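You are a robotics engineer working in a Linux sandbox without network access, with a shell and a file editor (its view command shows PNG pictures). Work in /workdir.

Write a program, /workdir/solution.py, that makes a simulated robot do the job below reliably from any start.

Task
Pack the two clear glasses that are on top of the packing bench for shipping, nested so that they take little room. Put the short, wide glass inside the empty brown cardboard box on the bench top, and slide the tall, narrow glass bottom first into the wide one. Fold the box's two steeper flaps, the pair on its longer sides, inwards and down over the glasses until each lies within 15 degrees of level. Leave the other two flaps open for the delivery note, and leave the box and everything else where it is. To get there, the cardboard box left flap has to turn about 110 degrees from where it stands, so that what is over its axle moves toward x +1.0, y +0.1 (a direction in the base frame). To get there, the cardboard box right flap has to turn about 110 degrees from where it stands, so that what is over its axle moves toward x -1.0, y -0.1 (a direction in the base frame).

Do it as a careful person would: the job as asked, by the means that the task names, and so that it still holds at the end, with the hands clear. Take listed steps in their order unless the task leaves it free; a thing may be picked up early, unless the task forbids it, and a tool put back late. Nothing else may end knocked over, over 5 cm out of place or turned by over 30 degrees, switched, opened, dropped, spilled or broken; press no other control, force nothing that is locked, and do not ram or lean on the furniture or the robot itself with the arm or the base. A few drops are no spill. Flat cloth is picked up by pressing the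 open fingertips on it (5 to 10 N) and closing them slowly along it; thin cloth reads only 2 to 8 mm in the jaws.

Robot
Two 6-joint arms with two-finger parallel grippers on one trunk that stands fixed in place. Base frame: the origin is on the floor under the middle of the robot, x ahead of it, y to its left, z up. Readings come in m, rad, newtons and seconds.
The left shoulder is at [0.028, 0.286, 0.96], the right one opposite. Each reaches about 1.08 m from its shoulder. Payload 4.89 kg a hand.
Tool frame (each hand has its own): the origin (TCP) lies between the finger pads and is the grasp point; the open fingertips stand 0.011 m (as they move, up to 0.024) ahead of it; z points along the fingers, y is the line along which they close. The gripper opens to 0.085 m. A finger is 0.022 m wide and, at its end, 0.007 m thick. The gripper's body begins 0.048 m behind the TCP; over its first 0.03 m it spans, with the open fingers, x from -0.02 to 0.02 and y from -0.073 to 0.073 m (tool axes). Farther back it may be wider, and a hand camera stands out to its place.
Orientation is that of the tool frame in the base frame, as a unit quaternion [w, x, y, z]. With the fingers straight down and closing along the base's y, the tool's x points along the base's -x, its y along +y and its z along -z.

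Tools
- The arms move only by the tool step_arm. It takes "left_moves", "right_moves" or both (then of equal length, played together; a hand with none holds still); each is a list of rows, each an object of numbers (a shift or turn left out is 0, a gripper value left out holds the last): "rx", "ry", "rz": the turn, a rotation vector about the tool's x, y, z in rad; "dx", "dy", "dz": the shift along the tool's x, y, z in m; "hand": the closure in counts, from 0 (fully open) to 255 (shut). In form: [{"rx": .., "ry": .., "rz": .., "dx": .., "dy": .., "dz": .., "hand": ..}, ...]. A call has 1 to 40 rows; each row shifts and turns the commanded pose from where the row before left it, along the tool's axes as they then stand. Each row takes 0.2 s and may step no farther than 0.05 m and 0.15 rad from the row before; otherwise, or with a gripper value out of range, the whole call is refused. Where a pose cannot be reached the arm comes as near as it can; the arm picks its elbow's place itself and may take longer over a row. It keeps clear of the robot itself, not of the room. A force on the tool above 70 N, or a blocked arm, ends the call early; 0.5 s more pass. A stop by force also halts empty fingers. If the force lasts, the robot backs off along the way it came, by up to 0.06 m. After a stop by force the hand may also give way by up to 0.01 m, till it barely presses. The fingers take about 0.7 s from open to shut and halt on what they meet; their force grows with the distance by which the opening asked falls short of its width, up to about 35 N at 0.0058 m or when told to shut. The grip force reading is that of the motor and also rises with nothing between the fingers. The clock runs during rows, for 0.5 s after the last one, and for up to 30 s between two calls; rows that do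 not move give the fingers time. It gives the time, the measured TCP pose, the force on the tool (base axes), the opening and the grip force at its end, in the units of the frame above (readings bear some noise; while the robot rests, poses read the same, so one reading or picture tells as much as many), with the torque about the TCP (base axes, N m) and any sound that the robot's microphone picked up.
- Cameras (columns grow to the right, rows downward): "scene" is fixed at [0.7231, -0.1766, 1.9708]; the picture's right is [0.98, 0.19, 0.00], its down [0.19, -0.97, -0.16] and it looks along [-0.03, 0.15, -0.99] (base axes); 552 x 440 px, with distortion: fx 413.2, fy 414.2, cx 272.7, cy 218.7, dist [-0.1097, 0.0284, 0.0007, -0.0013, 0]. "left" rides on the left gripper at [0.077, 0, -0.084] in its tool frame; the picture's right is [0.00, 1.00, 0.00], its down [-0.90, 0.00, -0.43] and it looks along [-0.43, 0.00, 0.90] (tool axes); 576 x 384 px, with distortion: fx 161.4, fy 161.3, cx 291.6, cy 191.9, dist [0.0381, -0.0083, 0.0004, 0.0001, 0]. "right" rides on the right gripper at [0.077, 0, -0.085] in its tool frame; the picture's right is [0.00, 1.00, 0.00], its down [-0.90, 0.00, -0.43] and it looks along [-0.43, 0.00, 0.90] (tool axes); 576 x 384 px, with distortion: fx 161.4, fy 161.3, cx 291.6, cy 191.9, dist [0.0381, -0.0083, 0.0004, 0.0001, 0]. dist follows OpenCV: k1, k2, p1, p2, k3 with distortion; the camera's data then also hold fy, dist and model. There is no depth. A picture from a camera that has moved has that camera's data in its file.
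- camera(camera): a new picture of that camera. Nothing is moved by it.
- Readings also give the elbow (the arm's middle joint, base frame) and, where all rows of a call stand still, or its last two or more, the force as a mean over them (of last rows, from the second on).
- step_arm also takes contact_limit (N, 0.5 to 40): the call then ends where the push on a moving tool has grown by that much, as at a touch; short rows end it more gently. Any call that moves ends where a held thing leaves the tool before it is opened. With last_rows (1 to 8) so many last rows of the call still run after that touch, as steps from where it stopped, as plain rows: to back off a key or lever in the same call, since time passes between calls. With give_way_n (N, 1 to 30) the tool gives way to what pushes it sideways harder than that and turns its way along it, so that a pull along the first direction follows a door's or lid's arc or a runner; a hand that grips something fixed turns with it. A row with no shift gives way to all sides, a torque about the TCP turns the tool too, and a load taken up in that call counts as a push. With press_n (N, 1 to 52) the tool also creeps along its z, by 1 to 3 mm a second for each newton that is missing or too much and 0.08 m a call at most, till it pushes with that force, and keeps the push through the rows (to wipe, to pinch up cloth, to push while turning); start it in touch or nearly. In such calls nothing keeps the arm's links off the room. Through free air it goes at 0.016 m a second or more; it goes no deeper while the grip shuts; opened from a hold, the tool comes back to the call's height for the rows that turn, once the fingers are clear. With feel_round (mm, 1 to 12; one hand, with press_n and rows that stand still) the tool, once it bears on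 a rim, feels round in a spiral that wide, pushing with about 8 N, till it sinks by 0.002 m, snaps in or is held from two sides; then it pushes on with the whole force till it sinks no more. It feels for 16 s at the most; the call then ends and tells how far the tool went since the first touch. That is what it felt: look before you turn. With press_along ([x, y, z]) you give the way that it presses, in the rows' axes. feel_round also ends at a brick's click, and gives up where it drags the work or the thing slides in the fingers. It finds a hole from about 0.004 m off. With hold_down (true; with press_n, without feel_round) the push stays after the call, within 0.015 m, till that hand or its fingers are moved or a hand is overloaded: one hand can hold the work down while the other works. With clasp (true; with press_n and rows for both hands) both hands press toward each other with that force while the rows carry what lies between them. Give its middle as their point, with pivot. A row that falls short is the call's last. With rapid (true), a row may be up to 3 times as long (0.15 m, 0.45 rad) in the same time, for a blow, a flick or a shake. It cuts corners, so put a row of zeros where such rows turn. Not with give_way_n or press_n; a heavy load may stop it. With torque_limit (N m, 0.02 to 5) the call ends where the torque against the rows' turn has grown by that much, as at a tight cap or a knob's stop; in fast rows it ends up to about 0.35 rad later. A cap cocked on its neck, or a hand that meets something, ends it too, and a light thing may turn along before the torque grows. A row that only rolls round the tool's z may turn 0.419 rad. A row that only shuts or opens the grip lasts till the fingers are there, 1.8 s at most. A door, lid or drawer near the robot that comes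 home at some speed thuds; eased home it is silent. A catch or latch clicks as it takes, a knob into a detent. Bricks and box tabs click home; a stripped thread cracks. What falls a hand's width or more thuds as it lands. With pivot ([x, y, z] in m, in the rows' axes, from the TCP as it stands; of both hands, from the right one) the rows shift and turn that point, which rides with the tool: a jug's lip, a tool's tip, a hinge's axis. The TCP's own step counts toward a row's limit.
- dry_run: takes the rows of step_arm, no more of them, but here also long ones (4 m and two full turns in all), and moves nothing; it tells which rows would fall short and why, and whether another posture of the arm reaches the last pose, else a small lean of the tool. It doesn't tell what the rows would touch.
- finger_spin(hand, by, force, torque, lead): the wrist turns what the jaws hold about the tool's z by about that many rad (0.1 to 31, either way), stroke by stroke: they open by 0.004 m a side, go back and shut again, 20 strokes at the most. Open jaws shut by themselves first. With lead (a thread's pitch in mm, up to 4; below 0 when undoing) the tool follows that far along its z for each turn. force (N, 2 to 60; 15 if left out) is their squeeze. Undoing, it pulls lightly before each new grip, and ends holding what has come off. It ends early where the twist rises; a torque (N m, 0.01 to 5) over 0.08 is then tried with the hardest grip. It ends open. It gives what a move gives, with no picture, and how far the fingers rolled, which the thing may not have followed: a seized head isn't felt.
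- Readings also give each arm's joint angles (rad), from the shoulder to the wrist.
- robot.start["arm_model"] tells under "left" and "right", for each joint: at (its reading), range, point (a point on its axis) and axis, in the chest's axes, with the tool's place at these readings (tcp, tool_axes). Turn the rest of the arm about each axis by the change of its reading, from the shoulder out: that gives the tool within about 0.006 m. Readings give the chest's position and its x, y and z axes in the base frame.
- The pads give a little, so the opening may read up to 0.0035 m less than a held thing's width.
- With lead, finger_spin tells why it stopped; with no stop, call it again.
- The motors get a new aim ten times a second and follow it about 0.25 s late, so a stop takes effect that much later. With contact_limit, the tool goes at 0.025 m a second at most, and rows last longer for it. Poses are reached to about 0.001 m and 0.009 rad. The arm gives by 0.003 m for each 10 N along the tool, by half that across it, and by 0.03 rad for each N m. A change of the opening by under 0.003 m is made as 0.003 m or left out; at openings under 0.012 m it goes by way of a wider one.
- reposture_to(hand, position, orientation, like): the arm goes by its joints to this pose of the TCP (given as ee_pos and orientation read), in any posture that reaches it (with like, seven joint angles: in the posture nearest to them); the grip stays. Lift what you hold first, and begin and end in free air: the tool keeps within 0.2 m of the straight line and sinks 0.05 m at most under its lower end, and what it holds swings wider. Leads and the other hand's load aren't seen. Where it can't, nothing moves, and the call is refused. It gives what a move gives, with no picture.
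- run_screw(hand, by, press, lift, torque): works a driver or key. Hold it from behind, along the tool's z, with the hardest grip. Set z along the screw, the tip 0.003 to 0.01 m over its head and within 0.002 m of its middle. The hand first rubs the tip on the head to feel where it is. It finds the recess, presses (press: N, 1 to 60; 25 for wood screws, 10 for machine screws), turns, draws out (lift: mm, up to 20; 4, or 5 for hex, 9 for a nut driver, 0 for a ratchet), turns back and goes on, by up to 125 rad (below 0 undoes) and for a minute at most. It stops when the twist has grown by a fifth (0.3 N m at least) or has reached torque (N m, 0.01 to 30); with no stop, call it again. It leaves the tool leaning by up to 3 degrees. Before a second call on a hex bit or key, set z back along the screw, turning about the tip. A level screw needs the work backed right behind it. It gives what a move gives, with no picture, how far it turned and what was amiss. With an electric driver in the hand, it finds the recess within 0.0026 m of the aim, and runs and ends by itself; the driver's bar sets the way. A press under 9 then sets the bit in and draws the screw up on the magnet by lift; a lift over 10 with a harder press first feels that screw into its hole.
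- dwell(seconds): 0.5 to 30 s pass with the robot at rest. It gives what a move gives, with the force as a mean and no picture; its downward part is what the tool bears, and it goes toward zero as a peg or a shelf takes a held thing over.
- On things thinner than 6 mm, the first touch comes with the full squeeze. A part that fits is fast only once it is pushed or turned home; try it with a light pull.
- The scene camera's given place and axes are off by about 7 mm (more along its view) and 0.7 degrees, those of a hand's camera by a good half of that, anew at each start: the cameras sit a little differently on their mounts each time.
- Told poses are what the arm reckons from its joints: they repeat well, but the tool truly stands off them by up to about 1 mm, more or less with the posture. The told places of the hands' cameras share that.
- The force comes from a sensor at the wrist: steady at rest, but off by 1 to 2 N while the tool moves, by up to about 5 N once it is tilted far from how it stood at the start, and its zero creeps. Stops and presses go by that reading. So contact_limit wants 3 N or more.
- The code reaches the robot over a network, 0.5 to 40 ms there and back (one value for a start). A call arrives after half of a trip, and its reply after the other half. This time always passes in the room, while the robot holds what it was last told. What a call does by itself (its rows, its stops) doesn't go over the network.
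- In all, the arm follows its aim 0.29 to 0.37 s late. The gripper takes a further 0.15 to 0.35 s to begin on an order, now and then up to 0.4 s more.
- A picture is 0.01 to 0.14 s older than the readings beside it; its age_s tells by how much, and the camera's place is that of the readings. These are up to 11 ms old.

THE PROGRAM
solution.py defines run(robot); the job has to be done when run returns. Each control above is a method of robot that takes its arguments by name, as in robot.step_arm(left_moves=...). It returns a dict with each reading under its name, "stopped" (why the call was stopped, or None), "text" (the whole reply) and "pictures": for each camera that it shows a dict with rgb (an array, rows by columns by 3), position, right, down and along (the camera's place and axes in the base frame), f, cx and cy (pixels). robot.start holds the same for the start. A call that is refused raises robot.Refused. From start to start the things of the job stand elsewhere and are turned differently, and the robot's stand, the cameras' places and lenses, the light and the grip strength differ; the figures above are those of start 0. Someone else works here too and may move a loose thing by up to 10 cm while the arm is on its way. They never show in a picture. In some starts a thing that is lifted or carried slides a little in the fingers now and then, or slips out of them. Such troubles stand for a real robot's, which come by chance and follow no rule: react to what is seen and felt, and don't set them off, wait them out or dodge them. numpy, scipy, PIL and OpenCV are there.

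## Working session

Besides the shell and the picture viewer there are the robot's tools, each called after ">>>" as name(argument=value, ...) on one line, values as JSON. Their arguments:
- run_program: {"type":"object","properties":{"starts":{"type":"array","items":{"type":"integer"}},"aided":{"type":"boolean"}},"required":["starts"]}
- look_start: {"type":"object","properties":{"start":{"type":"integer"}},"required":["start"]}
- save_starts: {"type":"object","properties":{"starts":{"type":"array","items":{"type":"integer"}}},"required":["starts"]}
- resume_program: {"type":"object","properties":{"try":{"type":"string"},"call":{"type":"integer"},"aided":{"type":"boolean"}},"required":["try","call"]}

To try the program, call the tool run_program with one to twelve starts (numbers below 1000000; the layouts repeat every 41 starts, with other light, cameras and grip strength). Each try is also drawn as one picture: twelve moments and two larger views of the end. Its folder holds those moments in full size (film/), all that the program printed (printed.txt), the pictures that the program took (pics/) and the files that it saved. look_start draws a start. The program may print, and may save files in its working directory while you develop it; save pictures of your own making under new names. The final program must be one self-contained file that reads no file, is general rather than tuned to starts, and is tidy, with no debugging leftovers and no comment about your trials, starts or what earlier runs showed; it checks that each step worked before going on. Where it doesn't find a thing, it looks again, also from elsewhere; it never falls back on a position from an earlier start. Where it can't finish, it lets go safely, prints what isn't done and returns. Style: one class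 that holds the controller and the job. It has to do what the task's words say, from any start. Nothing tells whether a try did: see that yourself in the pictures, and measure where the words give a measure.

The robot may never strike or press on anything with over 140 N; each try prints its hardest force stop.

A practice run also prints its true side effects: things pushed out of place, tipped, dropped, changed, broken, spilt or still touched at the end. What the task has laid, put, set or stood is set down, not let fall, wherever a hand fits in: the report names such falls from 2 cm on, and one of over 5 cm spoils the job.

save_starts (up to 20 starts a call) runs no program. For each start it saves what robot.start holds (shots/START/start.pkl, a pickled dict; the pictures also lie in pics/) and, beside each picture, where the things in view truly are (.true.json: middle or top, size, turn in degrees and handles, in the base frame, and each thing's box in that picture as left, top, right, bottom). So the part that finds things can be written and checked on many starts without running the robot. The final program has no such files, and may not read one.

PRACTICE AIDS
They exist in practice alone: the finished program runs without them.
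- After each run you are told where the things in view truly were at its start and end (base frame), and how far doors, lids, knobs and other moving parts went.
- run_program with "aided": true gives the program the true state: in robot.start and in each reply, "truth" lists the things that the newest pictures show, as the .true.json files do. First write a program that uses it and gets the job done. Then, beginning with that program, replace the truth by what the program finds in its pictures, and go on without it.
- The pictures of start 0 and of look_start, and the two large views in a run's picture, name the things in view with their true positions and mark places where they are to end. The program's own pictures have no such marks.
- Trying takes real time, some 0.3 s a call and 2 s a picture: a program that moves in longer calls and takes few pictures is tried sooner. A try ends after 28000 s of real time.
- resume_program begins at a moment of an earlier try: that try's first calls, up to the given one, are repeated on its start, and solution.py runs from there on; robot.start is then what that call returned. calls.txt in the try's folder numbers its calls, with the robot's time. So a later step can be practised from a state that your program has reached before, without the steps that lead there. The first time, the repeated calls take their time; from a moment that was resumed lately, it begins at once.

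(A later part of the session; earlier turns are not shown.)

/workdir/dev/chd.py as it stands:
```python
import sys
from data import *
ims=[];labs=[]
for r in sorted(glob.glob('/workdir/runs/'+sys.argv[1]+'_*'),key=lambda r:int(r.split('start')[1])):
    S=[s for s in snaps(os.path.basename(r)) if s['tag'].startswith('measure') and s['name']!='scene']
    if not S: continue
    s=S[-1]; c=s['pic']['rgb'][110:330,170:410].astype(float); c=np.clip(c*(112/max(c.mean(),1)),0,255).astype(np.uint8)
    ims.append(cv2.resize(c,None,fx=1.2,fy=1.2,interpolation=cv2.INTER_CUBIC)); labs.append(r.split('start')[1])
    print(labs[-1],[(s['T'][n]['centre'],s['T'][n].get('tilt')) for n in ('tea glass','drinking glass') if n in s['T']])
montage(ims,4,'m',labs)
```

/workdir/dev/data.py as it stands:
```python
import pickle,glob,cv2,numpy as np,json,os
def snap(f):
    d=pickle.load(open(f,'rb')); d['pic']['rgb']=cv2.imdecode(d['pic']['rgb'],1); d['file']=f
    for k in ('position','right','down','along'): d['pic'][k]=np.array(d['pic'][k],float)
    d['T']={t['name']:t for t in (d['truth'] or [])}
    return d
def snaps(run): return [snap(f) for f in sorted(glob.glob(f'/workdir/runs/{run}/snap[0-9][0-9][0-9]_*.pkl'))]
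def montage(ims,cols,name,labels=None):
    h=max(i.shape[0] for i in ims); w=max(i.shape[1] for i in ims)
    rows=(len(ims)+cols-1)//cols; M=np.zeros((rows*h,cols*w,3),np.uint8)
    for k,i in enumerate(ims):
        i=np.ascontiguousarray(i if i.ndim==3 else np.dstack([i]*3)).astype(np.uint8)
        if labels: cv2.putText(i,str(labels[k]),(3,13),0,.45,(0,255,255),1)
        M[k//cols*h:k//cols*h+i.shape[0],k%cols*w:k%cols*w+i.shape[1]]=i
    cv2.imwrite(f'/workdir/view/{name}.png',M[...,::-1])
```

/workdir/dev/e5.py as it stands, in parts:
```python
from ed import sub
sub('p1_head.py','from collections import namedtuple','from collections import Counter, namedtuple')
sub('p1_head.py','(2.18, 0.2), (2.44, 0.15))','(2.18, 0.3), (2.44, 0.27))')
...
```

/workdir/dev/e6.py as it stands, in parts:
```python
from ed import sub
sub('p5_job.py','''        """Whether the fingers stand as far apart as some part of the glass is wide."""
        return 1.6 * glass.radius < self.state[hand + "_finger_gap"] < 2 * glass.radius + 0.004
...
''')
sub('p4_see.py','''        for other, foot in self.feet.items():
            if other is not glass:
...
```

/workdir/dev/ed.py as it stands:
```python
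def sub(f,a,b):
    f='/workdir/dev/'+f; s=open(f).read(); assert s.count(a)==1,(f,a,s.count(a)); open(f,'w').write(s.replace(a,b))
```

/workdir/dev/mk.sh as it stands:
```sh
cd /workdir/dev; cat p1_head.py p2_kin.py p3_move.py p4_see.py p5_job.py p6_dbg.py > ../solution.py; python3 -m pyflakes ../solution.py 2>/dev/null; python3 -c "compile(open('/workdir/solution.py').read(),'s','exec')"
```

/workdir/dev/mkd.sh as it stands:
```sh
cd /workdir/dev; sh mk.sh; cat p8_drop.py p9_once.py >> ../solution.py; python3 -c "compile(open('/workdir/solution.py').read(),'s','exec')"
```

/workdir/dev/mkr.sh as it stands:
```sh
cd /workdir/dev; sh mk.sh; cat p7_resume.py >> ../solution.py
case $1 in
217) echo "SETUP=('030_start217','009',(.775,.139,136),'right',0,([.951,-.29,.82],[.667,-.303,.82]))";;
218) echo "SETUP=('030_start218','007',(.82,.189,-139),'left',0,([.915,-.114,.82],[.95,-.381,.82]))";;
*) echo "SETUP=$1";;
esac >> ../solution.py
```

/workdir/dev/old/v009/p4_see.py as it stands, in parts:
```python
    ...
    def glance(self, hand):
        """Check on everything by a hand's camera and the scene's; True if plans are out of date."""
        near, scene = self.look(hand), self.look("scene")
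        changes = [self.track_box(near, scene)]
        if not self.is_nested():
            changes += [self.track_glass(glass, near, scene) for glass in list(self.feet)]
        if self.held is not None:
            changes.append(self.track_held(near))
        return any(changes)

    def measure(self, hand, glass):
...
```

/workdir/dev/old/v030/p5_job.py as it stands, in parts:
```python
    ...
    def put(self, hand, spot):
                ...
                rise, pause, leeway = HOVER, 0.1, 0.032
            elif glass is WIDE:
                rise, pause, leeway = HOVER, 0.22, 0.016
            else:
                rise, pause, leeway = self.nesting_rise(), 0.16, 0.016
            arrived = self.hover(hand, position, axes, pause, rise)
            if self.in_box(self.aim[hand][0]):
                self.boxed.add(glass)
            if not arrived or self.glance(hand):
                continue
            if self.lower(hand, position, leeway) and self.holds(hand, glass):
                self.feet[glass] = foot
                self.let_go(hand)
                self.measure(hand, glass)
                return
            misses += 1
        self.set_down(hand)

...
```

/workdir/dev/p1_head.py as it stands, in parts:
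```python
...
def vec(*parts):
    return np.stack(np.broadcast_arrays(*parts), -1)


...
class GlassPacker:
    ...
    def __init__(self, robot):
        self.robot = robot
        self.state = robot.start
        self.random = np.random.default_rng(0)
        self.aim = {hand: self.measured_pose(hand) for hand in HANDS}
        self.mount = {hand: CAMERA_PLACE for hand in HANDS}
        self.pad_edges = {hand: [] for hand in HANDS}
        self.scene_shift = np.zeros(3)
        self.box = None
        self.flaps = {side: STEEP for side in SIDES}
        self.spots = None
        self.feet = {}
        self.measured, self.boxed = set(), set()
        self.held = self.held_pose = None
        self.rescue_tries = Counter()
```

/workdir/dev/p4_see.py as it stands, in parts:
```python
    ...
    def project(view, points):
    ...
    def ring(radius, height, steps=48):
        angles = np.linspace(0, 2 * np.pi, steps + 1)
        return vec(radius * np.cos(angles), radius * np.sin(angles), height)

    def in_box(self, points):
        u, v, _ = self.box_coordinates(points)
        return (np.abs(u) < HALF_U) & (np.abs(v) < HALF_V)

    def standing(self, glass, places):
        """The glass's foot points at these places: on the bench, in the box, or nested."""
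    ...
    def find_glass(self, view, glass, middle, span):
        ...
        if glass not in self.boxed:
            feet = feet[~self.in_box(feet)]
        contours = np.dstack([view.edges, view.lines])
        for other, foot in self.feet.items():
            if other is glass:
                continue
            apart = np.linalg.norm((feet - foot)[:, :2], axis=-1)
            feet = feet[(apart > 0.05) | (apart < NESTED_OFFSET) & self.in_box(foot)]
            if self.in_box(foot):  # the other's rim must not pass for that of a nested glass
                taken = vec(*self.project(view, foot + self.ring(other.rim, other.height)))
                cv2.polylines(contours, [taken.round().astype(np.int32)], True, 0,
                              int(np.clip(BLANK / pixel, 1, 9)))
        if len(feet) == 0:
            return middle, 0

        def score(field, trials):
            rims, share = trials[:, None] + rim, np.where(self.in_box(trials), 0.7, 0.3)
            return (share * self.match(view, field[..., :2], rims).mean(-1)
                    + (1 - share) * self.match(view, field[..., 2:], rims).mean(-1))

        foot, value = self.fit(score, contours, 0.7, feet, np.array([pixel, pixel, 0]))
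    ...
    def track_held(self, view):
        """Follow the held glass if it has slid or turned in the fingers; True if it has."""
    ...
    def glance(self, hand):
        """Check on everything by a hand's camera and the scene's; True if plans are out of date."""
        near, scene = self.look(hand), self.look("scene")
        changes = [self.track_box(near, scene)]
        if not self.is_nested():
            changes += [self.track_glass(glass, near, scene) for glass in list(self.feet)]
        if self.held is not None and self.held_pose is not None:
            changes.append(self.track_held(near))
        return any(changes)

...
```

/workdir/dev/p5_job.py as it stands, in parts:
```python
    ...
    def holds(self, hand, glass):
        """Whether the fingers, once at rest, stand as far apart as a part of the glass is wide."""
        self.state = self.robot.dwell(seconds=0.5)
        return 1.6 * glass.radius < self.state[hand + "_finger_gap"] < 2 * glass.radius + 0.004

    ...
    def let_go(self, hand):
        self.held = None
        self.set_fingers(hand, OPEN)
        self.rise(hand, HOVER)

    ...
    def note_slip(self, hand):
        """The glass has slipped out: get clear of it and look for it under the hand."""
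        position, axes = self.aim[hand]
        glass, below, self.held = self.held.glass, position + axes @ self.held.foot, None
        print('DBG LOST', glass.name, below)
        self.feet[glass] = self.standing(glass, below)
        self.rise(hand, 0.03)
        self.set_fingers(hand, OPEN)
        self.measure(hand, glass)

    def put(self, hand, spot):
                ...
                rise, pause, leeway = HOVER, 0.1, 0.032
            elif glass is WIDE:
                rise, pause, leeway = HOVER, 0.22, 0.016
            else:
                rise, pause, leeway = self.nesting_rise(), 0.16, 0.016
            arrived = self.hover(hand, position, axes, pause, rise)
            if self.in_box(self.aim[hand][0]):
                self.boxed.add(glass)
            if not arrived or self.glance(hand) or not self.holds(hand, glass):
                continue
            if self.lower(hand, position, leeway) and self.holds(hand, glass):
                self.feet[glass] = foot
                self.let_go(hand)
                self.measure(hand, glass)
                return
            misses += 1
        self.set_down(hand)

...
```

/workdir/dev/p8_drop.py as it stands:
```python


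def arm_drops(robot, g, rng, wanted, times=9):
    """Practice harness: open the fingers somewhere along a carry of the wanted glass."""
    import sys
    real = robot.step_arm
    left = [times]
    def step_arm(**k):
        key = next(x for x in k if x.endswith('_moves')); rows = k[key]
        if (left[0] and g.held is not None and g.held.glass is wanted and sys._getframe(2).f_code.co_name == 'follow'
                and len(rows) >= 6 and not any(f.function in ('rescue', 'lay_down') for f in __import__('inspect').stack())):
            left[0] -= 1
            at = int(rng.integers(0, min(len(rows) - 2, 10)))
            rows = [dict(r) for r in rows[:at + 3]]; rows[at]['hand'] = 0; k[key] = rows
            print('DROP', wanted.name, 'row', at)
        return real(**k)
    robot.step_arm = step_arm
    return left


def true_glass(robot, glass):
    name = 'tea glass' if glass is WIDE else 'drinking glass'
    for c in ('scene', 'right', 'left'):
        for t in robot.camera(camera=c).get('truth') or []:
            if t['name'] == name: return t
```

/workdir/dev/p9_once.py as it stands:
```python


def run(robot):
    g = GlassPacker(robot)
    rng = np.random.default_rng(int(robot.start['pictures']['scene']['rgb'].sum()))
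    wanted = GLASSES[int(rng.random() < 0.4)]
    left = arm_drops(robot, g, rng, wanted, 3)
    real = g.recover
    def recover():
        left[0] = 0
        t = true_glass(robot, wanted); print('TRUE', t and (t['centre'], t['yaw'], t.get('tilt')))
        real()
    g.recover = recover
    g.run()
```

```bash
cd /workdir/dev; cat > e7.py <<'EOF'
from ed import sub
sub('p4_see.py','''            if self.in_box(foot):  # the other's rim must not pass for that of a nested glass
                taken = vec(*self.project(view, foot + self.ring(other.rim, other.height)))
                cv2.polylines(contours, [taken.round().astype(np.int32)], True, 0,
                              int(np.clip(BLANK / pixel, 1, 9)))
''','''            if glass in self.slipped and self.in_box(foot):  # the other's rim must not pass for it
                taken = vec(*self.project(view, foot + self.ring(other.rim, other.height)))
                cv2.polylines(contours, [taken.round().astype(np.int32)], True, 0,
                              int(np.clip(0.0055 / pixel, 1, 9)))
''')
sub('p1_head.py','self.measured, self.boxed = set(), set()','self.measured, self.boxed, self.slipped = set(), set(), set()')
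sub('p5_job.py','''            if not arrived or self.glance(hand) or not self.holds(hand, glass):
''','''            if not arrived or self.glance(hand):
''')
sub('p5_job.py','''                self.feet[glass] = foot
                self.let_go(hand)
''','''                self.feet[glass] = foot
                self.slipped.discard(glass)
                self.let_go(hand)
''')
sub('p5_job.py','''        self.feet[glass] = self.standing(glass, below)
''','''        self.feet[glass] = self.standing(glass, below)
        self.slipped.add(glass)
''')
sub('p4_see.py','''        if self.held is not None and self.held_pose is not None:
            changes.append(self.track_held(near))
''','''        if self.held is not None:
            changes.append(not self.holds(hand, self.held.glass)
                           or self.held_pose is not None and self.track_held(near))
''')
EOF
python3 e7.py; grep -n "left the tool" ../runs/*/log.txt | grep -v "03[45]_" | cut -c1-160 | head -40
```

```text
../runs/006_start41/log.txt:80:DBG   send left 5 t 152.3 [0.9 0.2 0. ] [-0.5 -1.3 -2. ] [-0.3, 0.0, -0.6] 0.0048 stopped in row 5 (left hand): the held thing le
../runs/009_start0/log.txt:162:DBG   send left 22 t 170.3 [-146.  -251.6  -92.1] [ -29.8  -63.8 -124.8] [-0.3, -0.7, 0.5] 0.0279 stopped in row 6 (left hand): t
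../runs/009_start17/log.txt:431:DBG   send left 40 t 312.9 [ 42.4 229.2  -3.8] [-323.5 -227.1 2769.1] [-0.2, -0.1, -1.2] 0.0228 stopped in row 9 (left hand): th
../runs/014_start48/log.txt:95:DBG   send right 6 t 137.5 [  0.7   0.  -11.8] [ 1.4  0.7 -1.6] [0.6, -0.1, 0.4] 0.0 stopped in row 4 (right hand): the held thin
../runs/014_start48/log.txt:118:DBG   send right 6 t 172.9 [ 2.  -0.2 -9.2] [-9.6 -4.2  3.5] [-0.7, 0.6, 1.1] 0.0 stopped in row 3 (right hand): the held thing 
../runs/014_start50/log.txt:75:DBG   send right 40 t 102.9 [256.4 -67.8 -31.8] [-803.7 -255.3 2916.1] [0.4, 0.6, -0.1] 0.018 stopped in row 5 (right hand): the 
../runs/016_start44/log.txt:34:DBG   send right 6 t 34.2 [ 0.1 -0.3  0.9] [-0.   0.3 -1.1] [0.3, 0.3, -0.1] 0.0683 stopped in row 6 (right hand): the held thing
../runs/017_start86/log.txt:31:DBG   send right 6 t 34.9 [-0.2 -0.5  0.3] [-0.7  1.2 -0.7] [-0.2, -1.0, -1.2] 0.0664 stopped in row 6 (right hand): the held thi
../runs/017_start98/log.txt:31:DBG   send right 6 t 34.9 [ 0.7 -0.4 -0.4] [-0.1  0.4  0.5] [-0.2, -1.0, 0.5] 0.0673 stopped in row 6 (right hand): the held thin
../runs/021_start29/log.txt:95:DBG   send right 18 t 104.7 [ 1.4  0.6 23.7] [-0.9  0.4  2.6] [-0.4, 0.3, -0.1] 0.0504 stopped in row 13 (right hand): the held t
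../runs/025_start35/log.txt:150:DBG   send left 23 t 144.1 [   9.9 -300.7 -100.5] [-271.5  -13.5 1265.8] [0.6, 0.1, -0.3] 0.0 stopped in row 6 (left hand): the 
../runs/036_start17/log.txt:95:DBG   send left 21 t 92.2 [ -18.3 -261.1 -122.6] [-257.1   64.8  676.2] [-0.5, 0.2, -1.3] 0.008 stopped in row 4 (left hand): the
../runs/036_start218/log.txt:111:DBG   send right 6 t 125.8 [-0.7  0.5 -0.4] [-1.5  2.  -1.2] [0.1, 0.4, -0.6] 0.0516 stopped in row 6 (right hand): the held th
../runs/038_start218/log.txt:61:DBG   send left 6 t 167.5 [-1.1 -2.4 11.6] [ -4.7   9.6 -14.4] [-0.6, -1.4, 12.4] 0.0 stopped in row 6 (left hand): the held thi
../runs/038_start218/log.txt:63:DBG   send left 34 t 169.3 [ 38.3 117.3  35.3] [-89.7   5.8 174.5] [0.6, -0.1, -0.6] 0.0 stopped in row 5 (left hand): the held 
../runs/040_start217/log.txt:262:DBG   send right 6 t 420.2 [-0.1  0.2  0.7] [2.6 0.4 2.4] [0.4, 0.0, 0.2] 0.0524 stopped in row 6 (right hand): the held thing 
```

```bash
cd /workdir; sh dev/mkr.sh 217; grep -n "left the tool\|LOST" runs/036_start17/log.txt runs/036_start218/log.txt | cut -c1-120; grep -n "0.0524\|left the tool" runs/040_start217/calls.txt | head -3; sed -n 138,150p runs/040_start217/calls.txt | cut -c1-150
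```

```text
runs/036_start17/log.txt:95:DBG   send left 21 t 92.2 [ -18.3 -261.1 -122.6] [-257.1   64.8  676.2] [-0.5, 0.2, -1.3] 0.
runs/036_start17/log.txt:96:DBG LOST short wide glass [ 0.76273759 -0.07727012  0.96404979]
runs/036_start218/log.txt:111:DBG   send right 6 t 125.8 [-0.7  0.5 -0.4] [-1.5  2.  -1.2] [0.1, 0.4, -0.6] 0.0516 stopp
runs/036_start218/log.txt:112:DBG LOST tall narrow glass [ 0.94970433 -0.38023075  0.86734636]
138 390.6 s step_arm
139 393.0 s step_arm
140 393.1 s camera
141 393.1 s camera
142 395.6 s step_arm
143 397.7 s step_arm
144 398.9 s step_arm
145 400.8 s step_arm
146 400.8 s camera
147 408.1 s step_arm
148 408.2 s camera
149 408.3 s camera
150 411.7 s step_arm
```

>>> resume_program(try="030_start217", call=18, aided=true)

```text
start 217: the program ran to its end; ended at 513 s after 187 calls; force stops 0; side effects: none; picture: runs/041_start217/film.png
truly, at the start (base frame, m): tea glass middle [0.951, -0.29, 0.866], turned 85.0 degrees; cardboard box middle [0.775, 0.139, 0.906], turned 136.0 degrees; drinking glass middle [0.667, -0.303, 0.879], turned -69.0 degrees; cardboard box left flap middle [0.867, 0.051, 1.048], turned to 25.0 degrees (shut -90.0, open 60.0); cardboard box right flap middle [0.683, 0.227, 1.048], turned to 25.0 degrees (shut -90.0, open 60.0); cardboard box back flap middle [0.655, 0.013, 1.027], turned to 60.0 degrees (shut -90.0, open 60.0)
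truly, at the end (base frame, m): cardboard box middle [0.775, 0.139, 0.906], turned 136.0 degrees; cardboard box left flap middle [0.805, 0.111, 0.995], turned to -87.6 degrees (shut -90.0, open 60.0); cardboard box right flap middle [0.745, 0.167, 0.993], turned to -89.8 degrees (shut -90.0, open 60.0)
truly, parts that move: cardboard box left flap turns from -90 (shut) to 60 (open) degrees: 25 at the start, -87.6 to 25.1 on the way, -87.6 at the end; cardboard box right flap turns from -90 (shut) to 60 (open) degrees: 25 at the start, -89.8 to 25 on the way, -89.8 at the end; cardboard box back flap turns from -90 (shut) to 60 (open) degrees: 60 at the start, 60 to 60 on the way, 60 at the end; hire remotes drawer slides from 0 (shut) to 312 (open) mm: 0 at the start, 0 to 0 on the way, 0 at the end; cardboard box front flap turns from -90 (shut) to 60 (open) degrees: 60 at the start, 60 to 60 on the way, 60 at the end; bag sealer arm turns from 36 (shut) to 0 (open) degrees: 36 at the start, 36 to 36 on the way, 36 at the end; brackets drawer slides from 0 (shut) to 312 (open) mm: 0 at the start, 0 to 0 on the way, 0 at the end
DBG rescue right -0.96 0.0 0.0243
DBG rescue right -0.96 0.48 0.0224
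DBG rescue right -0.7 0.0 0.0237
DBG rescue right 1.57 0.12 0.015
DBG rescue: lay down [ 0.9  -0.25 -1.44] 0.0348 35
DBG rescue right -0.96 0.0 0.0243
Done: the glasses are nested in the box and both steep flaps lie level.
```

```bash
cd /workdir; grep "took\|touch at\|rescue\|LOST\|lying\|left the" runs/041_start217/log.txt | cut -c1-130; cd dev; python3 chd.py 041
```

```text
DBG LOST short wide glass [ 0.89943071 -0.22510995  0.97665528]
DBG LOST sight short wide glass
DBG    lying 7 0.3 [ 0.9691 -0.3639  1.9623]
DBG rescue right -0.96 0.0 0.0243
DBG   look 12 right rescue<recover
DBG    lying 8 0.34 [ 0.9678 -0.3571  5.1201]
DBG rescue right -0.96 0.48 0.0224
DBG   look 13 right rescue<recover
DBG    lying 9 0.37 [ 0.9663 -0.3581  5.1015]
DBG  took 0.0851 [-0.0161 -0.006   0.0331]
DBG    lying 7 0.3 [ 0.9694 -0.3641  1.9745]
DBG rescue right -0.7 0.0 0.0237
DBG   look 21 right rescue<recover
DBG    lying 8 0.33 [ 0.9668 -0.357   5.0765]
DBG rescue right 1.57 0.12 0.015
DBG   look 22 right rescue<recover
DBG    lying 9 0.41 [ 0.9662 -0.3568  5.091 ]
DBG  took 0.0748 [ 0.      0.0001 -0.0003]
DBG rescue: lay down [ 0.9  -0.25 -1.44] 0.0348 35
DBG    lying 7 0.29 [ 0.9013 -0.2553  4.8854]
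DBG rescue right -0.96 0.0 0.0243
DBG   look 30 right rescue<recover
DBG    lying 8 0.35 [ 0.9048 -0.2512  4.8945]
DBG  took 0.0788 [-0.     -0.0001  0.0001]
DBG  touch at -0.002833766130201809
DBG  took 0.0783 [-0.0002  0.0001 -0.0001]
DBG  touch at 0.005489013942140852
DBG  took 0.0627 [ 0.0002 -0.0001  0.0002]
DBG  touch at 0.0008666016667978615
217 [([0.758, 0.134, 0.872], 0), ([0.758, 0.135, 0.897], 0)]
```

View /workdir/view/m.png

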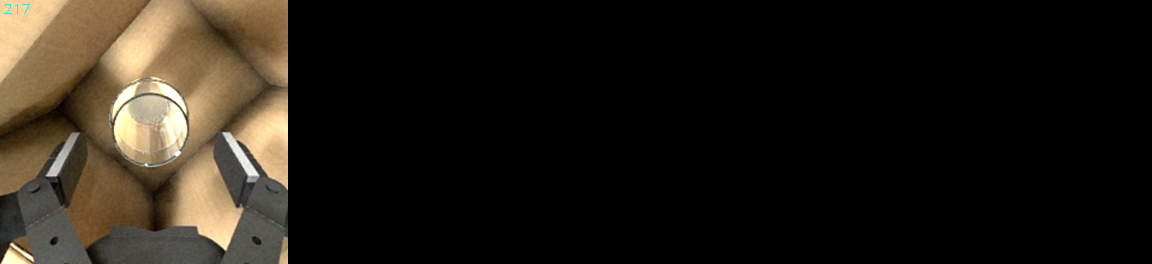

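```bash
cd /workdir; sh dev/mkd.sh
```

```text
(no output)
```

>>> run_program(starts=[20,22,23,24,26,27,28,30,31,32,33,34], aided=true)

```text
start 20: the program ran to its end; ended at 466 s after 218 calls; force stops 0; side effects: none; picture: runs/042_start20/film.png
truly, at the start (base frame, m): tea glass middle [0.693, -0.352, 0.866], turned -52.0 degrees; cardboard box middle [0.919, 0.081, 0.906], turned 35.0 degrees; drinking glass middle [0.68, -0.15, 0.879], turned 160.0 degrees; cardboard box left flap middle [0.814, 0.009, 1.048], turned to 25.0 degrees (shut -90.0, open 60.0); cardboard box right flap middle [1.024, 0.153, 1.048], turned to 25.0 degrees (shut -90.0, open 60.0); cardboard box back flap middle [0.82, 0.225, 1.027], turned to 60.0 degrees (shut -90.0, open 60.0)
truly, at the end (base frame, m): cardboard box middle [0.919, 0.081, 0.906], turned 35.0 degrees; cardboard box left flap middle [0.885, 0.058, 0.993], turned to -89.5 degrees (shut -90.0, open 60.0); cardboard box right flap middle [0.953, 0.104, 0.996], turned to -87.1 degrees (shut -90.0, open 60.0)
truly, parts that move: cardboard box left flap turns from -90 (shut) to 60 (open) degrees: 25 at the start, -89.5 to 25.1 on the way, -89.5 at the end; cardboard box right flap turns from -90 (shut) to 60 (open) degrees: 25 at the start, -87.1 to 25.1 on the way, -87.1 at the end; cardboard box back flap turns from -90 (shut) to 60 (open) degrees: 60 at the start, 60 to 60 on the way, 60 at the end; cardboard box front flap turns from -90 (shut) to 60 (open) degrees: 60 at the start, 60 to 60 on the way, 60 at the end; hire remotes drawer slides from 0 (shut) to 312 (open) mm: 0 at the start, 0 to 0 on the way, 0 at the end; brackets drawer slides from 0 (shut)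 to 312 (open) mm: 0 at the start, 0 to 0 on the way, 0 at the end; bag sealer arm turns from 36 (shut) to 0 (open) degrees: 36 at the start, 36 to 36 on the way, 36 at the end
DROP short wide glass row 7
DROP short wide glass row 1
TRUE ([0.974, -0.248, 0.858], -71.0, 87)
DBG rescue right 2.18 0.0 0.0123
DBG rescue: lay down [ 0.75  -0.37  -2.749] 0.0329 30
TRUE ([0.748, -0.363, 0.858], 113.0, 87)
DBG rescue right -0.96 0.0 0.0243
DBG rescue right -0.96 0.0 0.0263
Done: the glasses are nested in the box and both steep flaps lie level.

start 22: the program ran to its end; ended at 998 s after 376 calls; force stops 0; side effects: none; picture: runs/042_start22/film.png
truly, at the start (base frame, m): tea glass middle [0.989, -0.249, 0.866], turned -19.0 degrees; cardboard box middle [0.802, 0.008, 0.906], turned 20.0 degrees; drinking glass middle [0.721, -0.25, 0.879], turned 11.0 degrees; cardboard box left flap middle [0.682, -0.035, 1.048], turned to 25.0 degrees (shut -90.0, open 60.0); cardboard box right flap middle [0.922, 0.051, 1.048], turned to 25.0 degrees (shut -90.0, open 60.0)
truly, at the end (base frame, m): cardboard box middle [0.802, 0.008, 0.906], turned 20.0 degrees; cardboard box left flap middle [0.763, -0.006, 0.993], turned to -89.6 degrees (shut -90.0, open 60.0); cardboard box right flap middle [0.841, 0.022, 0.995], turned to -87.3 degrees (shut -90.0, open 60.0)
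truly, parts that move: cardboard box left flap turns from -90 (shut) to 60 (open) degrees: 25 at the start, -89.6 to 25 on the way, -89.6 at the end; cardboard box right flap turns from -90 (shut) to 60 (open) degrees: 25 at the start, -87.3 to 25.1 on the way, -87.3 at the end; cardboard box front flap turns from -90 (shut) to 60 (open) degrees: 60 at the start, 60 to 60 on the way, 60 at the end; cardboard box back flap turns from -90 (shut) to 60 (open) degrees: 60 at the start, 60 to 60 on the way, 60 at the end; hire remotes drawer slides from 0 (shut) to 312 (open) mm: 0 at the start, 0 to 0 on the way, 0 at the end; bag sealer arm turns from 36 (shut) to 0 (open) degrees: 36 at the start, 36 to 36 on the way, 36 at the end; brackets drawer slides from 0 (shut) to 312 (open) mm: 0 at the start, 0 to 0 on the way, 0 at the end
DROP short wide glass row 0
DROP short wide glass row 0
TRUE ([1.091, -0.305, 0.858], 49.0, 87)
DBG rescue right 2.18 0.12 0.0113
DBG rescue: lay down [ 0.78  -0.37  -2.749] 0.0253 15
TRUE ([0.784, -0.373, 0.858], 137.0, 87)
DBG rescue right -0.96 0.0 0.0243
TRUE ([0.784, -0.373, 0.858], 137.0, 87)
DBG rescue right -0.7 0.0 0.0237
TRUE ([0.784, -0.373, 0.858], 137.0, 87)
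DBG rescue right 1.57 0.0 0.014
DBG rescue: lay down [ 0.93  -0.37  -1.571] 0.0301 23
TRUE ([0.934, -0.373, 0.858], -161.0, 87)
DBG rescue right -0.96 0.0 0.0243
TRUE ([0.934, -0.373, 0.858], -161.0, 87)
DBG rescue right -0.7 0.0 0.0233
TRUE ([0.934, -0.373, 0.858], -161.0, 87)
DBG rescue right 1.57 0.0 0.014
DBG rescue: lay down [ 0.93  -0.37  -1.571] 0.0301 23
TRUE ([0.93, -0.37, 0.858], -162.0, 87)
DBG rescue right -0.96 0.0 0.0243
Done: the glasses are nested in the box and both steep flaps lie level.

start 23: the program ran to its end; ended at 362 s after 193 calls; force stops 0; side effects: none; picture: runs/042_start23/film.png
truly, at the start (base frame, m): tea glass middle [0.983, -0.212, 0.866], turned 110.0 degrees; cardboard box middle [0.717, 0.171, 0.906], turned -90.0 degrees; drinking glass middle [0.709, -0.208, 0.879], turned 58.0 degrees; cardboard box left flap middle [0.717, 0.299, 1.048], turned to 25.0 degrees (shut -90.0, open 60.0); cardboard box right flap middle [0.717, 0.043, 1.048], turned to 25.0 degrees (shut -90.0, open 60.0); cardboard box front flap middle [0.543, 0.171, 1.027], turned to 60.0 degrees (shut -90.0, open 60.0)
truly, at the end (base frame, m): cardboard box middle [0.717, 0.171, 0.906], turned -90.0 degrees; cardboard box left flap middle [0.717, 0.212, 0.993], turned to -90.0 degrees (shut -90.0, open 60.0); cardboard box right flap middle [0.717, 0.13, 0.995], turned to -87.8 degrees (shut -90.0, open 60.0)
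truly, parts that move: cardboard box left flap turns from -90 (shut) to 60 (open) degrees: 25 at the start, -90 to 25.1 on the way, -90 at the end; cardboard box right flap turns from -90 (shut) to 60 (open) degrees: 25 at the start, -87.8 to 25.1 on the way, -87.8 at the end; cardboard box front flap turns from -90 (shut) to 60 (open) degrees: 60 at the start, 60 to 60 on the way, 60 at the end; cardboard box back flap turns from -90 (shut) to 60 (open) degrees: 60 at the start, 60 to 60 on the way, 60 at the end; hire remotes drawer slides from 0 (shut) to 312 (open) mm: 0 at the start, 0 to 0 on the way, 0 at the end; bag sealer arm turns from 36 (shut) to 0 (open) degrees: 36 at the start, 36 to 36 on the way, 36 at the end; brackets drawer slides from 0 (shut) to 312 (open) mm: 0 at the start, 0 to 0 on the way, 0 at the end
DROP tall narrow glass row 0
DROP tall narrow glass row 7
TRUE ([0.691, -0.26, 0.852], -71.0, 91)
DBG rescue right -0.96 0.0 0.0243
Done: the glasses are nested in the box and both steep flaps lie level.

start 24: the program ran to its end; ended at 524 s after 259 calls; force stops 0; side effects: none; picture: runs/042_start24/film.png
truly, at the start (base frame, m): tea glass middle [0.988, -0.317, 0.866], turned 165.0 degrees; cardboard box middle [0.811, 0.007, 0.906], turned -141.0 degrees; drinking glass middle [0.77, -0.256, 0.879], turned -76.0 degrees; cardboard box left flap middle [0.91, 0.088, 1.048], turned to 25.0 degrees (shut -90.0, open 60.0); cardboard box right flap middle [0.712, -0.074, 1.048], turned to 25.0 degrees (shut -90.0, open 60.0); cardboard box front flap middle [0.7, 0.142, 1.027], turned to 60.0 degrees (shut -90.0, open 60.0)
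truly, at the end (base frame, m): cardboard box middle [0.811, 0.007, 0.906], turned -141.0 degrees; cardboard box left flap middle [0.843, 0.033, 0.996], turned to -86.8 degrees (shut -90.0, open 60.0); cardboard box right flap middle [0.779, -0.019, 0.993], turned to -89.3 degrees (shut -90.0, open 60.0)
truly, parts that move: cardboard box left flap turns from -90 (shut) to 60 (open) degrees: 25 at the start, -86.8 to 25.1 on the way, -86.8 at the end; cardboard box right flap turns from -90 (shut) to 60 (open) degrees: 25 at the start, -89.3 to 25 on the way, -89.3 at the end; cardboard box front flap turns from -90 (shut) to 60 (open) degrees: 60 at the start, 60 to 60 on the way, 60 at the end; cardboard box back flap turns from -90 (shut) to 60 (open) degrees: 60 at the start, 60 to 60 on the way, 60 at the end; hire remotes drawer slides from 0 (shut) to 312 (open) mm: 0 at the start, 0 to 0 on the way, 0 at the end; bag sealer arm turns from 36 (shut) to 0 (open) degrees: 36 at the start, 36 to 36 on the way, 36 at the end; brackets drawer slides from 0 (shut) to 312 (open) mm: 0 at the start, 0 to 0 on the way, 0 at the end; packing tape drawer slides from 0 (shut) to 312 (open) mm: 0 at the start, 0 to 0 on the way, 0 at the end
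DROP short wide glass row 6
TRUE ([0.809, -0.325, 0.858], 118.0, 87)
DBG rescue right 2.18 -0.24 0.0104
DBG rescue: lay down [ 0.69  -0.4    2.487] 0.0283 11
TRUE ([0.688, -0.399, 0.857], -145.0, 87)
DBG rescue right -0.96 0.0 0.0243
Done: the glasses are nested in the box and both steep flaps lie level.

start 26: the program ran to its end; ended at 549 s after 254 calls; force stops 0; side effects: none; picture: runs/042_start26/film.png
truly, at the start (base frame, m): tea glass middle [1.067, -0.22, 0.866], turned 0.0 degrees; cardboard box middle [0.867, 0.02, 0.906], turned -96.0 degrees; drinking glass middle [0.717, -0.154, 0.879], turned -13.0 degrees; cardboard box left flap middle [0.879, 0.147, 1.048], turned to 25.0 degrees (shut -90.0, open 60.0); cardboard box right flap middle [0.855, -0.107, 1.048], turned to 25.0 degrees (shut -90.0, open 60.0); cardboard box front flap middle [0.693, 0.037, 1.027], turned to 60.0 degrees (shut -90.0, open 60.0)
truly, at the end (base frame, m): cardboard box middle [0.867, 0.02, 0.906], turned -96.0 degrees; cardboard box left flap middle [0.871, 0.061, 0.995], turned to -87.5 degrees (shut -90.0, open 60.0); cardboard box right flap middle [0.863, -0.021, 0.993], turned to -89.7 degrees (shut -90.0, open 60.0)
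truly, parts that move: cardboard box left flap turns from -90 (shut) to 60 (open) degrees: 25 at the start, -87.5 to 25.1 on the way, -87.5 at the end; cardboard box right flap turns from -90 (shut) to 60 (open) degrees: 25 at the start, -89.7 to 25 on the way, -89.7 at the end; cardboard box front flap turns from -90 (shut) to 60 (open) degrees: 60 at the start, 60 to 60 on the way, 60 at the end; cardboard box back flap turns from -90 (shut) to 60 (open) degrees: 60 at the start, 60 to 60 on the way, 60 at the end; brackets drawer slides from 0 (shut) to 312 (open) mm: 0 at the start, 0 to 0 on the way, 0 at the end; hire remotes drawer slides from 0 (shut) to 312 (open) mm: 0 at the start, 0 to 0 on the way, 0 at the end; bag sealer arm turns from 36 (shut) to 0 (open) degrees: 36 at the start, 36 to 36 on the way, 36 at the end
DROP short wide glass row 6
DROP short wide glass row 3
TRUE ([0.996, -0.18, 0.858], -75.0, 87)
DBG rescue right -0.96 0.0 0.0243
DBG rescue right 2.18 -0.12 0.0118
DBG rescue: lay down [ 0.75  -0.43   0.524] 0.037 26
TRUE ([0.748, -0.428, 0.858], -60.0, 87)
DBG rescue right -0.96 0.0 0.0243
Done: the glasses are nested in the box and both steep flaps lie level.

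start 27: the program ran to its end; ended at 334 s after 171 calls; force stops 0; side effects: none; picture: runs/042_start27/film.png
truly, at the start (base frame, m): tea glass middle [0.663, -0.201, 0.866], turned -61.0 degrees; cardboard box middle [0.731, 0.143, 0.906], turned 45.0 degrees; drinking glass middle [0.785, -0.121, 0.879], turned 150.0 degrees; cardboard box left flap middle [0.64, 0.053, 1.048], turned to 25.0 degrees (shut -90.0, open 60.0); cardboard box right flap middle [0.822, 0.233, 1.048], turned to 25.0 degrees (shut -90.0, open 60.0); cardboard box back flap middle [0.608, 0.267, 1.027], turned to 60.0 degrees (shut -90.0, open 60.0)
truly, at the end (base frame, m): cardboard box middle [0.731, 0.143, 0.906], turned 45.0 degrees; cardboard box left flap middle [0.702, 0.114, 0.993], turned to -90.0 degrees (shut -90.0, open 60.0); cardboard box right flap middle [0.76, 0.172, 0.995], turned to -87.9 degrees (shut -90.0, open 60.0); cardboard box back flap middle [0.608, 0.267, 1.027], turned to 60.0 degrees (shut -90.0, open 60.0)
truly, parts that move: cardboard box left flap turns from -90 (shut) to 60 (open) degrees: 25 at the start, -90 to 25.1 on the way, -90 at the end; cardboard box right flap turns from -90 (shut) to 60 (open) degrees: 25 at the start, -87.9 to 25.1 on the way, -87.9 at the end; cardboard box back flap turns from -90 (shut) to 60 (open) degrees: 60 at the start, 60 to 60 on the way, 60 at the end; cardboard box front flap turns from -90 (shut) to 60 (open) degrees: 60 at the start, 60 to 60 on the way, 60 at the end; brackets drawer slides from 0 (shut) to 312 (open) mm: 0 at the start, 0 to 0 on the way, 0 at the end; bag sealer arm turns from 36 (shut) to 0 (open) degrees: 36 at the start, 36 to 36 on the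 way, 36 at the end; packing tape drawer slides from 0 (shut) to 312 (open) mm: 0 at the start, 0 to 0 on the way, 0 at the end
DROP tall narrow glass row 1
TRUE ([0.69, -0.053, 0.852], -134.0, 91)
DBG rescue right -0.96 -0.36 0.0109
Done: the glasses are nested in the box and both steep flaps lie level.

start 28: the program ran to its end; ended at 645 s after 294 calls; force stops 0; side effects: none; picture: runs/042_start28/film.png
truly, at the start (base frame, m): tea glass middle [0.847, -0.279, 0.866], turned -33.0 degrees; cardboard box middle [0.755, 0.179, 0.906], turned 30.0 degrees; drinking glass middle [0.847, -0.116, 0.879], turned -56.0 degrees; cardboard box left flap middle [0.644, 0.116, 1.048], turned to 25.0 degrees (shut -90.0, open 60.0); cardboard box right flap middle [0.866, 0.242, 1.048], turned to 25.0 degrees (shut -90.0, open 60.0); cardboard box back flap middle [0.669, 0.33, 1.027], turned to 60.0 degrees (shut -90.0, open 60.0)
truly, at the end (base frame, m): cardboard box middle [0.755, 0.179, 0.906], turned 30.0 degrees; cardboard box left flap middle [0.719, 0.159, 0.993], turned to -90.0 degrees (shut -90.0, open 60.0); cardboard box right flap middle [0.791, 0.199, 0.995], turned to -87.8 degrees (shut -90.0, open 60.0); cardboard box back flap middle [0.669, 0.33, 1.027], turned to 60.0 degrees (shut -90.0, open 60.0)
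truly, parts that move: cardboard box left flap turns from -90 (shut) to 60 (open) degrees: 25 at the start, -90 to 25.1 on the way, -90 at the end; cardboard box right flap turns from -90 (shut) to 60 (open) degrees: 25 at the start, -87.8 to 25.1 on the way, -87.8 at the end; cardboard box back flap turns from -90 (shut) to 60 (open) degrees: 60 at the start, 60 to 60 on the way, 60 at the end; cardboard box front flap turns from -90 (shut) to 60 (open) degrees: 60 at the start, 60 to 60 on the way, 60 at the end; hire remotes drawer slides from 0 (shut) to 312 (open) mm: 0 at the start, 0 to 0 on the way, 0 at the end; brackets drawer slides from 0 (shut) to 312 (open) mm: 0 at the start, 0 to 0 on the way, 0 at the end; bag sealer arm turns from 36 (shut) to 0 (open) degrees: 36 at the start, 36 to 36 on the way, 36 at the end; packing tape drawer slides from 0 (shut) to 312 (open) mm: 0 at the start, 0 to 0 on the way, 0 at the end
DROP short wide glass row 0
DROP short wide glass row 2
TRUE ([0.923, -0.265, 0.858], -89.0, 87)
DBG rescue right -1.57 0.0 0.014
DBG rescue: lay down [ 0.72  -0.43  -0.785] 0.045 17
TRUE ([0.965, -0.284, 0.858], 71.0, 87)
DBG rescue right 2.44 -0.36 0.0088
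DBG rescue: lay down [ 0.75  -0.37   2.225] 0.0357 31
TRUE ([0.745, -0.365, 0.858], -149.0, 87)
DBG rescue left -0.96 0.0 0.0263
Done: the glasses are nested in the box and both steep flaps lie level.

start 30: the program ran to its end; ended at 476 s after 244 calls; force stops 0; side effects: none; picture: runs/042_start30/film.png
truly, at the start (base frame, m): tea glass middle [1.019, -0.321, 0.866], turned -52.0 degrees; cardboard box middle [0.89, 0.058, 0.906], turned -72.0 degrees; drinking glass middle [0.824, -0.175, 0.879], turned 120.0 degrees; cardboard box left flap middle [0.85, 0.179, 1.048], turned to 25.0 degrees (shut -90.0, open 60.0); cardboard box right flap middle [0.93, -0.063, 1.048], turned to 25.0 degrees (shut -90.0, open 60.0)
truly, at the end (base frame, m): cardboard box middle [0.89, 0.058, 0.906], turned -72.0 degrees; drinking glass middle [0.847, 0.055, 0.897], turned 141.0 degrees; cardboard box left flap middle [0.877, 0.097, 0.993], turned to -90.0 degrees (shut -90.0, open 60.0); cardboard box right flap middle [0.903, 0.019, 0.995], turned to -87.9 degrees (shut -90.0, open 60.0)
truly, parts that move: cardboard box left flap turns from -90 (shut) to 60 (open) degrees: 25 at the start, -90 to 25.1 on the way, -90 at the end; cardboard box right flap turns from -90 (shut) to 60 (open) degrees: 25 at the start, -87.9 to 25.1 on the way, -87.9 at the end; cardboard box front flap turns from -90 (shut) to 60 (open) degrees: 60 at the start, 60 to 60 on the way, 60 at the end; cardboard box back flap turns from -90 (shut) to 60 (open) degrees: 60 at the start, 60 to 60 on the way, 60 at the end; hire remotes drawer slides from 0 (shut) to 312 (open) mm: 0 at the start, 0 to 0 on the way, 0 at the end; brackets drawer slides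 from 0 (shut) to 312 (open) mm: 0 at the start, 0 to 0 on the way, 0 at the end; bag sealer arm turns from 36 (shut) to 0 (open) degrees: 36 at the start, 36 to 36 on the way, 36 at the end
DROP tall narrow glass row 6
DROP tall narrow glass row 3
TRUE ([0.909, -0.35, 0.852], 51.0, 91)
DBG rescue right 1.57 0.0 0.014
DBG rescue: lay down [ 0.84 -0.34 -1.44] 0.0383 34
TRUE ([0.842, -0.339, 0.852], 7.0, 91)
DBG rescue right -0.96 0.0 0.0243
Done: the glasses are nested in the box and both steep flaps lie level.

start 31: the program ran to its end; ended at 453 s after 221 calls; force stops 0; side effects: none; picture: runs/042_start31/film.png
truly, at the start (base frame, m): tea glass middle [0.888, -0.024, 0.866], turned 1.0 degrees; cardboard box middle [0.747, 0.195, 0.906], turned -113.0 degrees; drinking glass middle [0.648, -0.238, 0.879], turned -76.0 degrees; cardboard box left flap middle [0.797, 0.313, 1.048], turned to 25.0 degrees (shut -90.0, open 60.0); cardboard box right flap middle [0.697, 0.077, 1.048], turned to 25.0 degrees (shut -90.0, open 60.0); cardboard box front flap middle [0.587, 0.263, 1.027], turned to 60.0 degrees (shut -90.0, open 60.0)
truly, at the end (base frame, m): cardboard box middle [0.747, 0.195, 0.906], turned -113.0 degrees; cardboard box left flap middle [0.763, 0.233, 0.995], turned to -87.9 degrees (shut -90.0, open 60.0); cardboard box right flap middle [0.731, 0.157, 0.993], turned to -90.0 degrees (shut -90.0, open 60.0); cardboard box front flap middle [0.587, 0.263, 1.027], turned to 60.0 degrees (shut -90.0, open 60.0)
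truly, parts that move: cardboard box left flap turns from -90 (shut) to 60 (open) degrees: 25 at the start, -87.9 to 25.1 on the way, -87.9 at the end; cardboard box right flap turns from -90 (shut) to 60 (open) degrees: 25 at the start, -90 to 25.1 on the way, -90 at the end; cardboard box front flap turns from -90 (shut) to 60 (open) degrees: 60 at the start, 60 to 60 on the way, 60 at the end; cardboard box back flap turns from -90 (shut) to 60 (open) degrees: 60 at the start, 60 to 60 on the way, 60 at the end; brackets drawer slides from 0 (shut) to 312 (open) mm: 0 at the start, 0 to 0 on the way, 0 at the end; hire remotes drawer slides from 0 (shut) to 312 (open) mm: 0 at the start, 0 to 0 on the way, 0 at the end; bag sealer arm turns from 36 (shut) to 0 (open) degrees: 36 at the start, 36 to 36 on the way, 36 at the end
DROP tall narrow glass row 3
TRUE ([0.83, -0.21, 0.852], -105.0, 91)
DBG rescue right 1.57 0.0 0.014
DBG rescue: lay down [ 0.72  -0.22  -0.916] 0.0409 29
TRUE ([0.725, -0.216, 0.852], -143.0, 91)
DBG rescue right -0.96 0.0 0.0243
Done: the glasses are nested in the box and both steep flaps lie level.

start 32: the program ran to its end; ended at 286 s after 101 calls; force stops 0; side effects: none; picture: runs/042_start32/film.png
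truly, at the start (base frame, m): tea glass middle [0.97, -0.15, 0.866], turned -118.0 degrees; cardboard box middle [0.966, 0.062, 0.906], turned -110.0 degrees; drinking glass middle [0.816, -0.374, 0.879], turned 23.0 degrees; cardboard box left flap middle [1.009, 0.182, 1.048], turned to 25.0 degrees (shut -90.0, open 60.0); cardboard box right flap middle [0.923, -0.058, 1.048], turned to 25.0 degrees (shut -90.0, open 60.0)
truly, at the end (base frame, m): tea glass middle [1.093, -0.149, 0.858], turned -89.0 degrees; cardboard box middle [0.966, 0.062, 0.906], turned -110.0 degrees; drinking glass middle [0.807, -0.377, 0.879], turned 23.0 degrees; cardboard box left flap middle [1.009, 0.182, 1.048], turned to 25.0 degrees (shut -90.0, open 60.0); cardboard box right flap middle [0.923, -0.058, 1.048], turned to 25.0 degrees (shut -90.0, open 60.0)
truly, parts that move: cardboard box left flap turns from -90 (shut) to 60 (open) degrees: 25 at the start, 25 to 25 on the way, 25 at the end; cardboard box right flap turns from -90 (shut) to 60 (open) degrees: 25 at the start, 25 to 25 on the way, 25 at the end; cardboard box front flap turns from -90 (shut) to 60 (open) degrees: 60 at the start, 60 to 60 on the way, 60 at the end; cardboard box back flap turns from -90 (shut) to 60 (open) degrees: 60 at the start, 60 to 60 on the way, 60 at the end; hire remotes drawer slides from 0 (shut) to 312 (open) mm: 0 at the start, 0 to 0 on the way, 0 at the end; brackets drawer slides from 0 (shut) to 312 (open) mm: 0 at the start, 0 to 0 on the way, 0 at the end; bag sealer arm turns from 36 (shut) to 0 (open) degrees: 36 at the start, 36 to 36 on the way, 36 at the end
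DROP short wide glass row 0
TRUE ([1.093, -0.149, 0.858], -89.0, 87)
DBG rescue right 2.18 0.24 -0.0022
TRUE ([1.093, -0.149, 0.858], -89.0, 87)
DBG rescue right 2.18 0.24 -0.0322
TRUE ([1.093, -0.149, 0.858], -89.0, 87)
Stopped because the short wide glass has fallen where no hand can take it. Not done: packing the glasses, folding the near flap, folding the

start 33: the program ran to its end; ended at 414 s after 231 calls; force stops 0; side effects: none; picture: runs/042_start33/film.png
truly, at the start (base frame, m): tea glass middle [1.013, -0.123, 0.866], turned 28.0 degrees; cardboard box middle [0.881, 0.098, 0.906], turned -165.0 degrees; drinking glass middle [0.99, -0.304, 0.879], turned -10.0 degrees; cardboard box left flap middle [1.004, 0.131, 1.048], turned to 25.0 degrees (shut -90.0, open 60.0); cardboard box right flap middle [0.758, 0.065, 1.048], turned to 25.0 degrees (shut -90.0, open 60.0)
truly, at the end (base frame, m): cardboard box middle [0.881, 0.098, 0.906], turned -165.0 degrees; cardboard box left flap middle [0.921, 0.109, 0.995], turned to -87.9 degrees (shut -90.0, open 60.0); cardboard box right flap middle [0.841, 0.087, 0.993], turned to -90.0 degrees (shut -90.0, open 60.0)
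truly, parts that move: cardboard box left flap turns from -90 (shut) to 60 (open) degrees: 25 at the start, -87.9 to 25.1 on the way, -87.9 at the end; cardboard box right flap turns from -90 (shut) to 60 (open) degrees: 25 at the start, -90 to 25.1 on the way, -90 at the end; cardboard box back flap turns from -90 (shut) to 60 (open) degrees: 60 at the start, 60 to 60 on the way, 60 at the end; cardboard box front flap turns from -90 (shut) to 60 (open) degrees: 60 at the start, 60 to 60 on the way, 60 at the end; brackets drawer slides from 0 (shut) to 312 (open) mm: 0 at the start, 0 to 0 on the way, 0 at the end; hire remotes drawer slides from 0 (shut) to 312 (open) mm: 0 at the start, 0 to 0 on the way, 0 at the end; bag sealer arm turns from 36 (shut) to 0 (open) degrees: 36 at the start, 36 to 36 on the way, 36 at the end
DROP tall narrow glass row 9
TRUE ([0.745, -0.37, 0.852], -37.0, 91)
DBG rescue right -0.96 0.0 0.0243
Done: the glasses are nested in the box and both steep flaps lie level.

start 34: the program ran to its end; ended at 540 s after 246 calls; force stops 0; side effects: none; picture: runs/042_start34/film.png
truly, at the start (base frame, m): tea glass middle [0.914, -0.302, 0.866], turned 85.0 degrees; cardboard box middle [0.864, 0.111, 0.906], turned -135.0 degrees; drinking glass middle [0.774, -0.423, 0.879], turned 29.0 degrees; cardboard box left flap middle [0.955, 0.201, 1.048], turned to 25.0 degrees (shut -90.0, open 60.0); cardboard box right flap middle [0.773, 0.021, 1.048], turned to 25.0 degrees (shut -90.0, open 60.0)
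truly, at the end (base frame, m): cardboard box middle [0.864, 0.111, 0.906], turned -135.0 degrees; cardboard box left flap middle [0.893, 0.14, 0.995], turned to -87.5 degrees (shut -90.0, open 60.0); cardboard box right flap middle [0.835, 0.082, 0.993], turned to -89.7 degrees (shut -90.0, open 60.0)
truly, parts that move: cardboard box left flap turns from -90 (shut) to 60 (open) degrees: 25 at the start, -87.5 to 25.1 on the way, -87.5 at the end; cardboard box right flap turns from -90 (shut) to 60 (open) degrees: 25 at the start, -89.7 to 25 on the way, -89.7 at the end; cardboard box back flap turns from -90 (shut) to 60 (open) degrees: 60 at the start, 60 to 60 on the way, 60 at the end; cardboard box front flap turns from -90 (shut) to 60 (open) degrees: 60 at the start, 60 to 60 on the way, 60 at the end; hire remotes drawer slides from 0 (shut) to 312 (open) mm: 0 at the start, 0 to 0 on the way, 0 at the end; brackets drawer slides from 0 (shut) to 312 (open) mm: 0 at the start, 0 to 0 on the way, 0 at the end; bag sealer arm turns from 36 (shut) to 0 (open) degrees: 36 at the start, 36 to 36 on the way, 36 at the end; label printer start button slides from 0 (shut) to 3 (open) mm: -0 at the start, -0 to -0 on the way, -0 at the end
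DROP short wide glass row 1
TRUE ([0.953, -0.116, 0.858], -1.0, 87)
DBG rescue right 2.18 0.24 0.0104
DBG rescue: lay down [ 0.78  -0.19   2.487] 0.0312 34
TRUE ([0.784, -0.187, 0.857], 67.0, 87)
DBG rescue right -0.96 0.0 0.0243
Done: the glasses are nested in the box and both steep flaps lie level.
```

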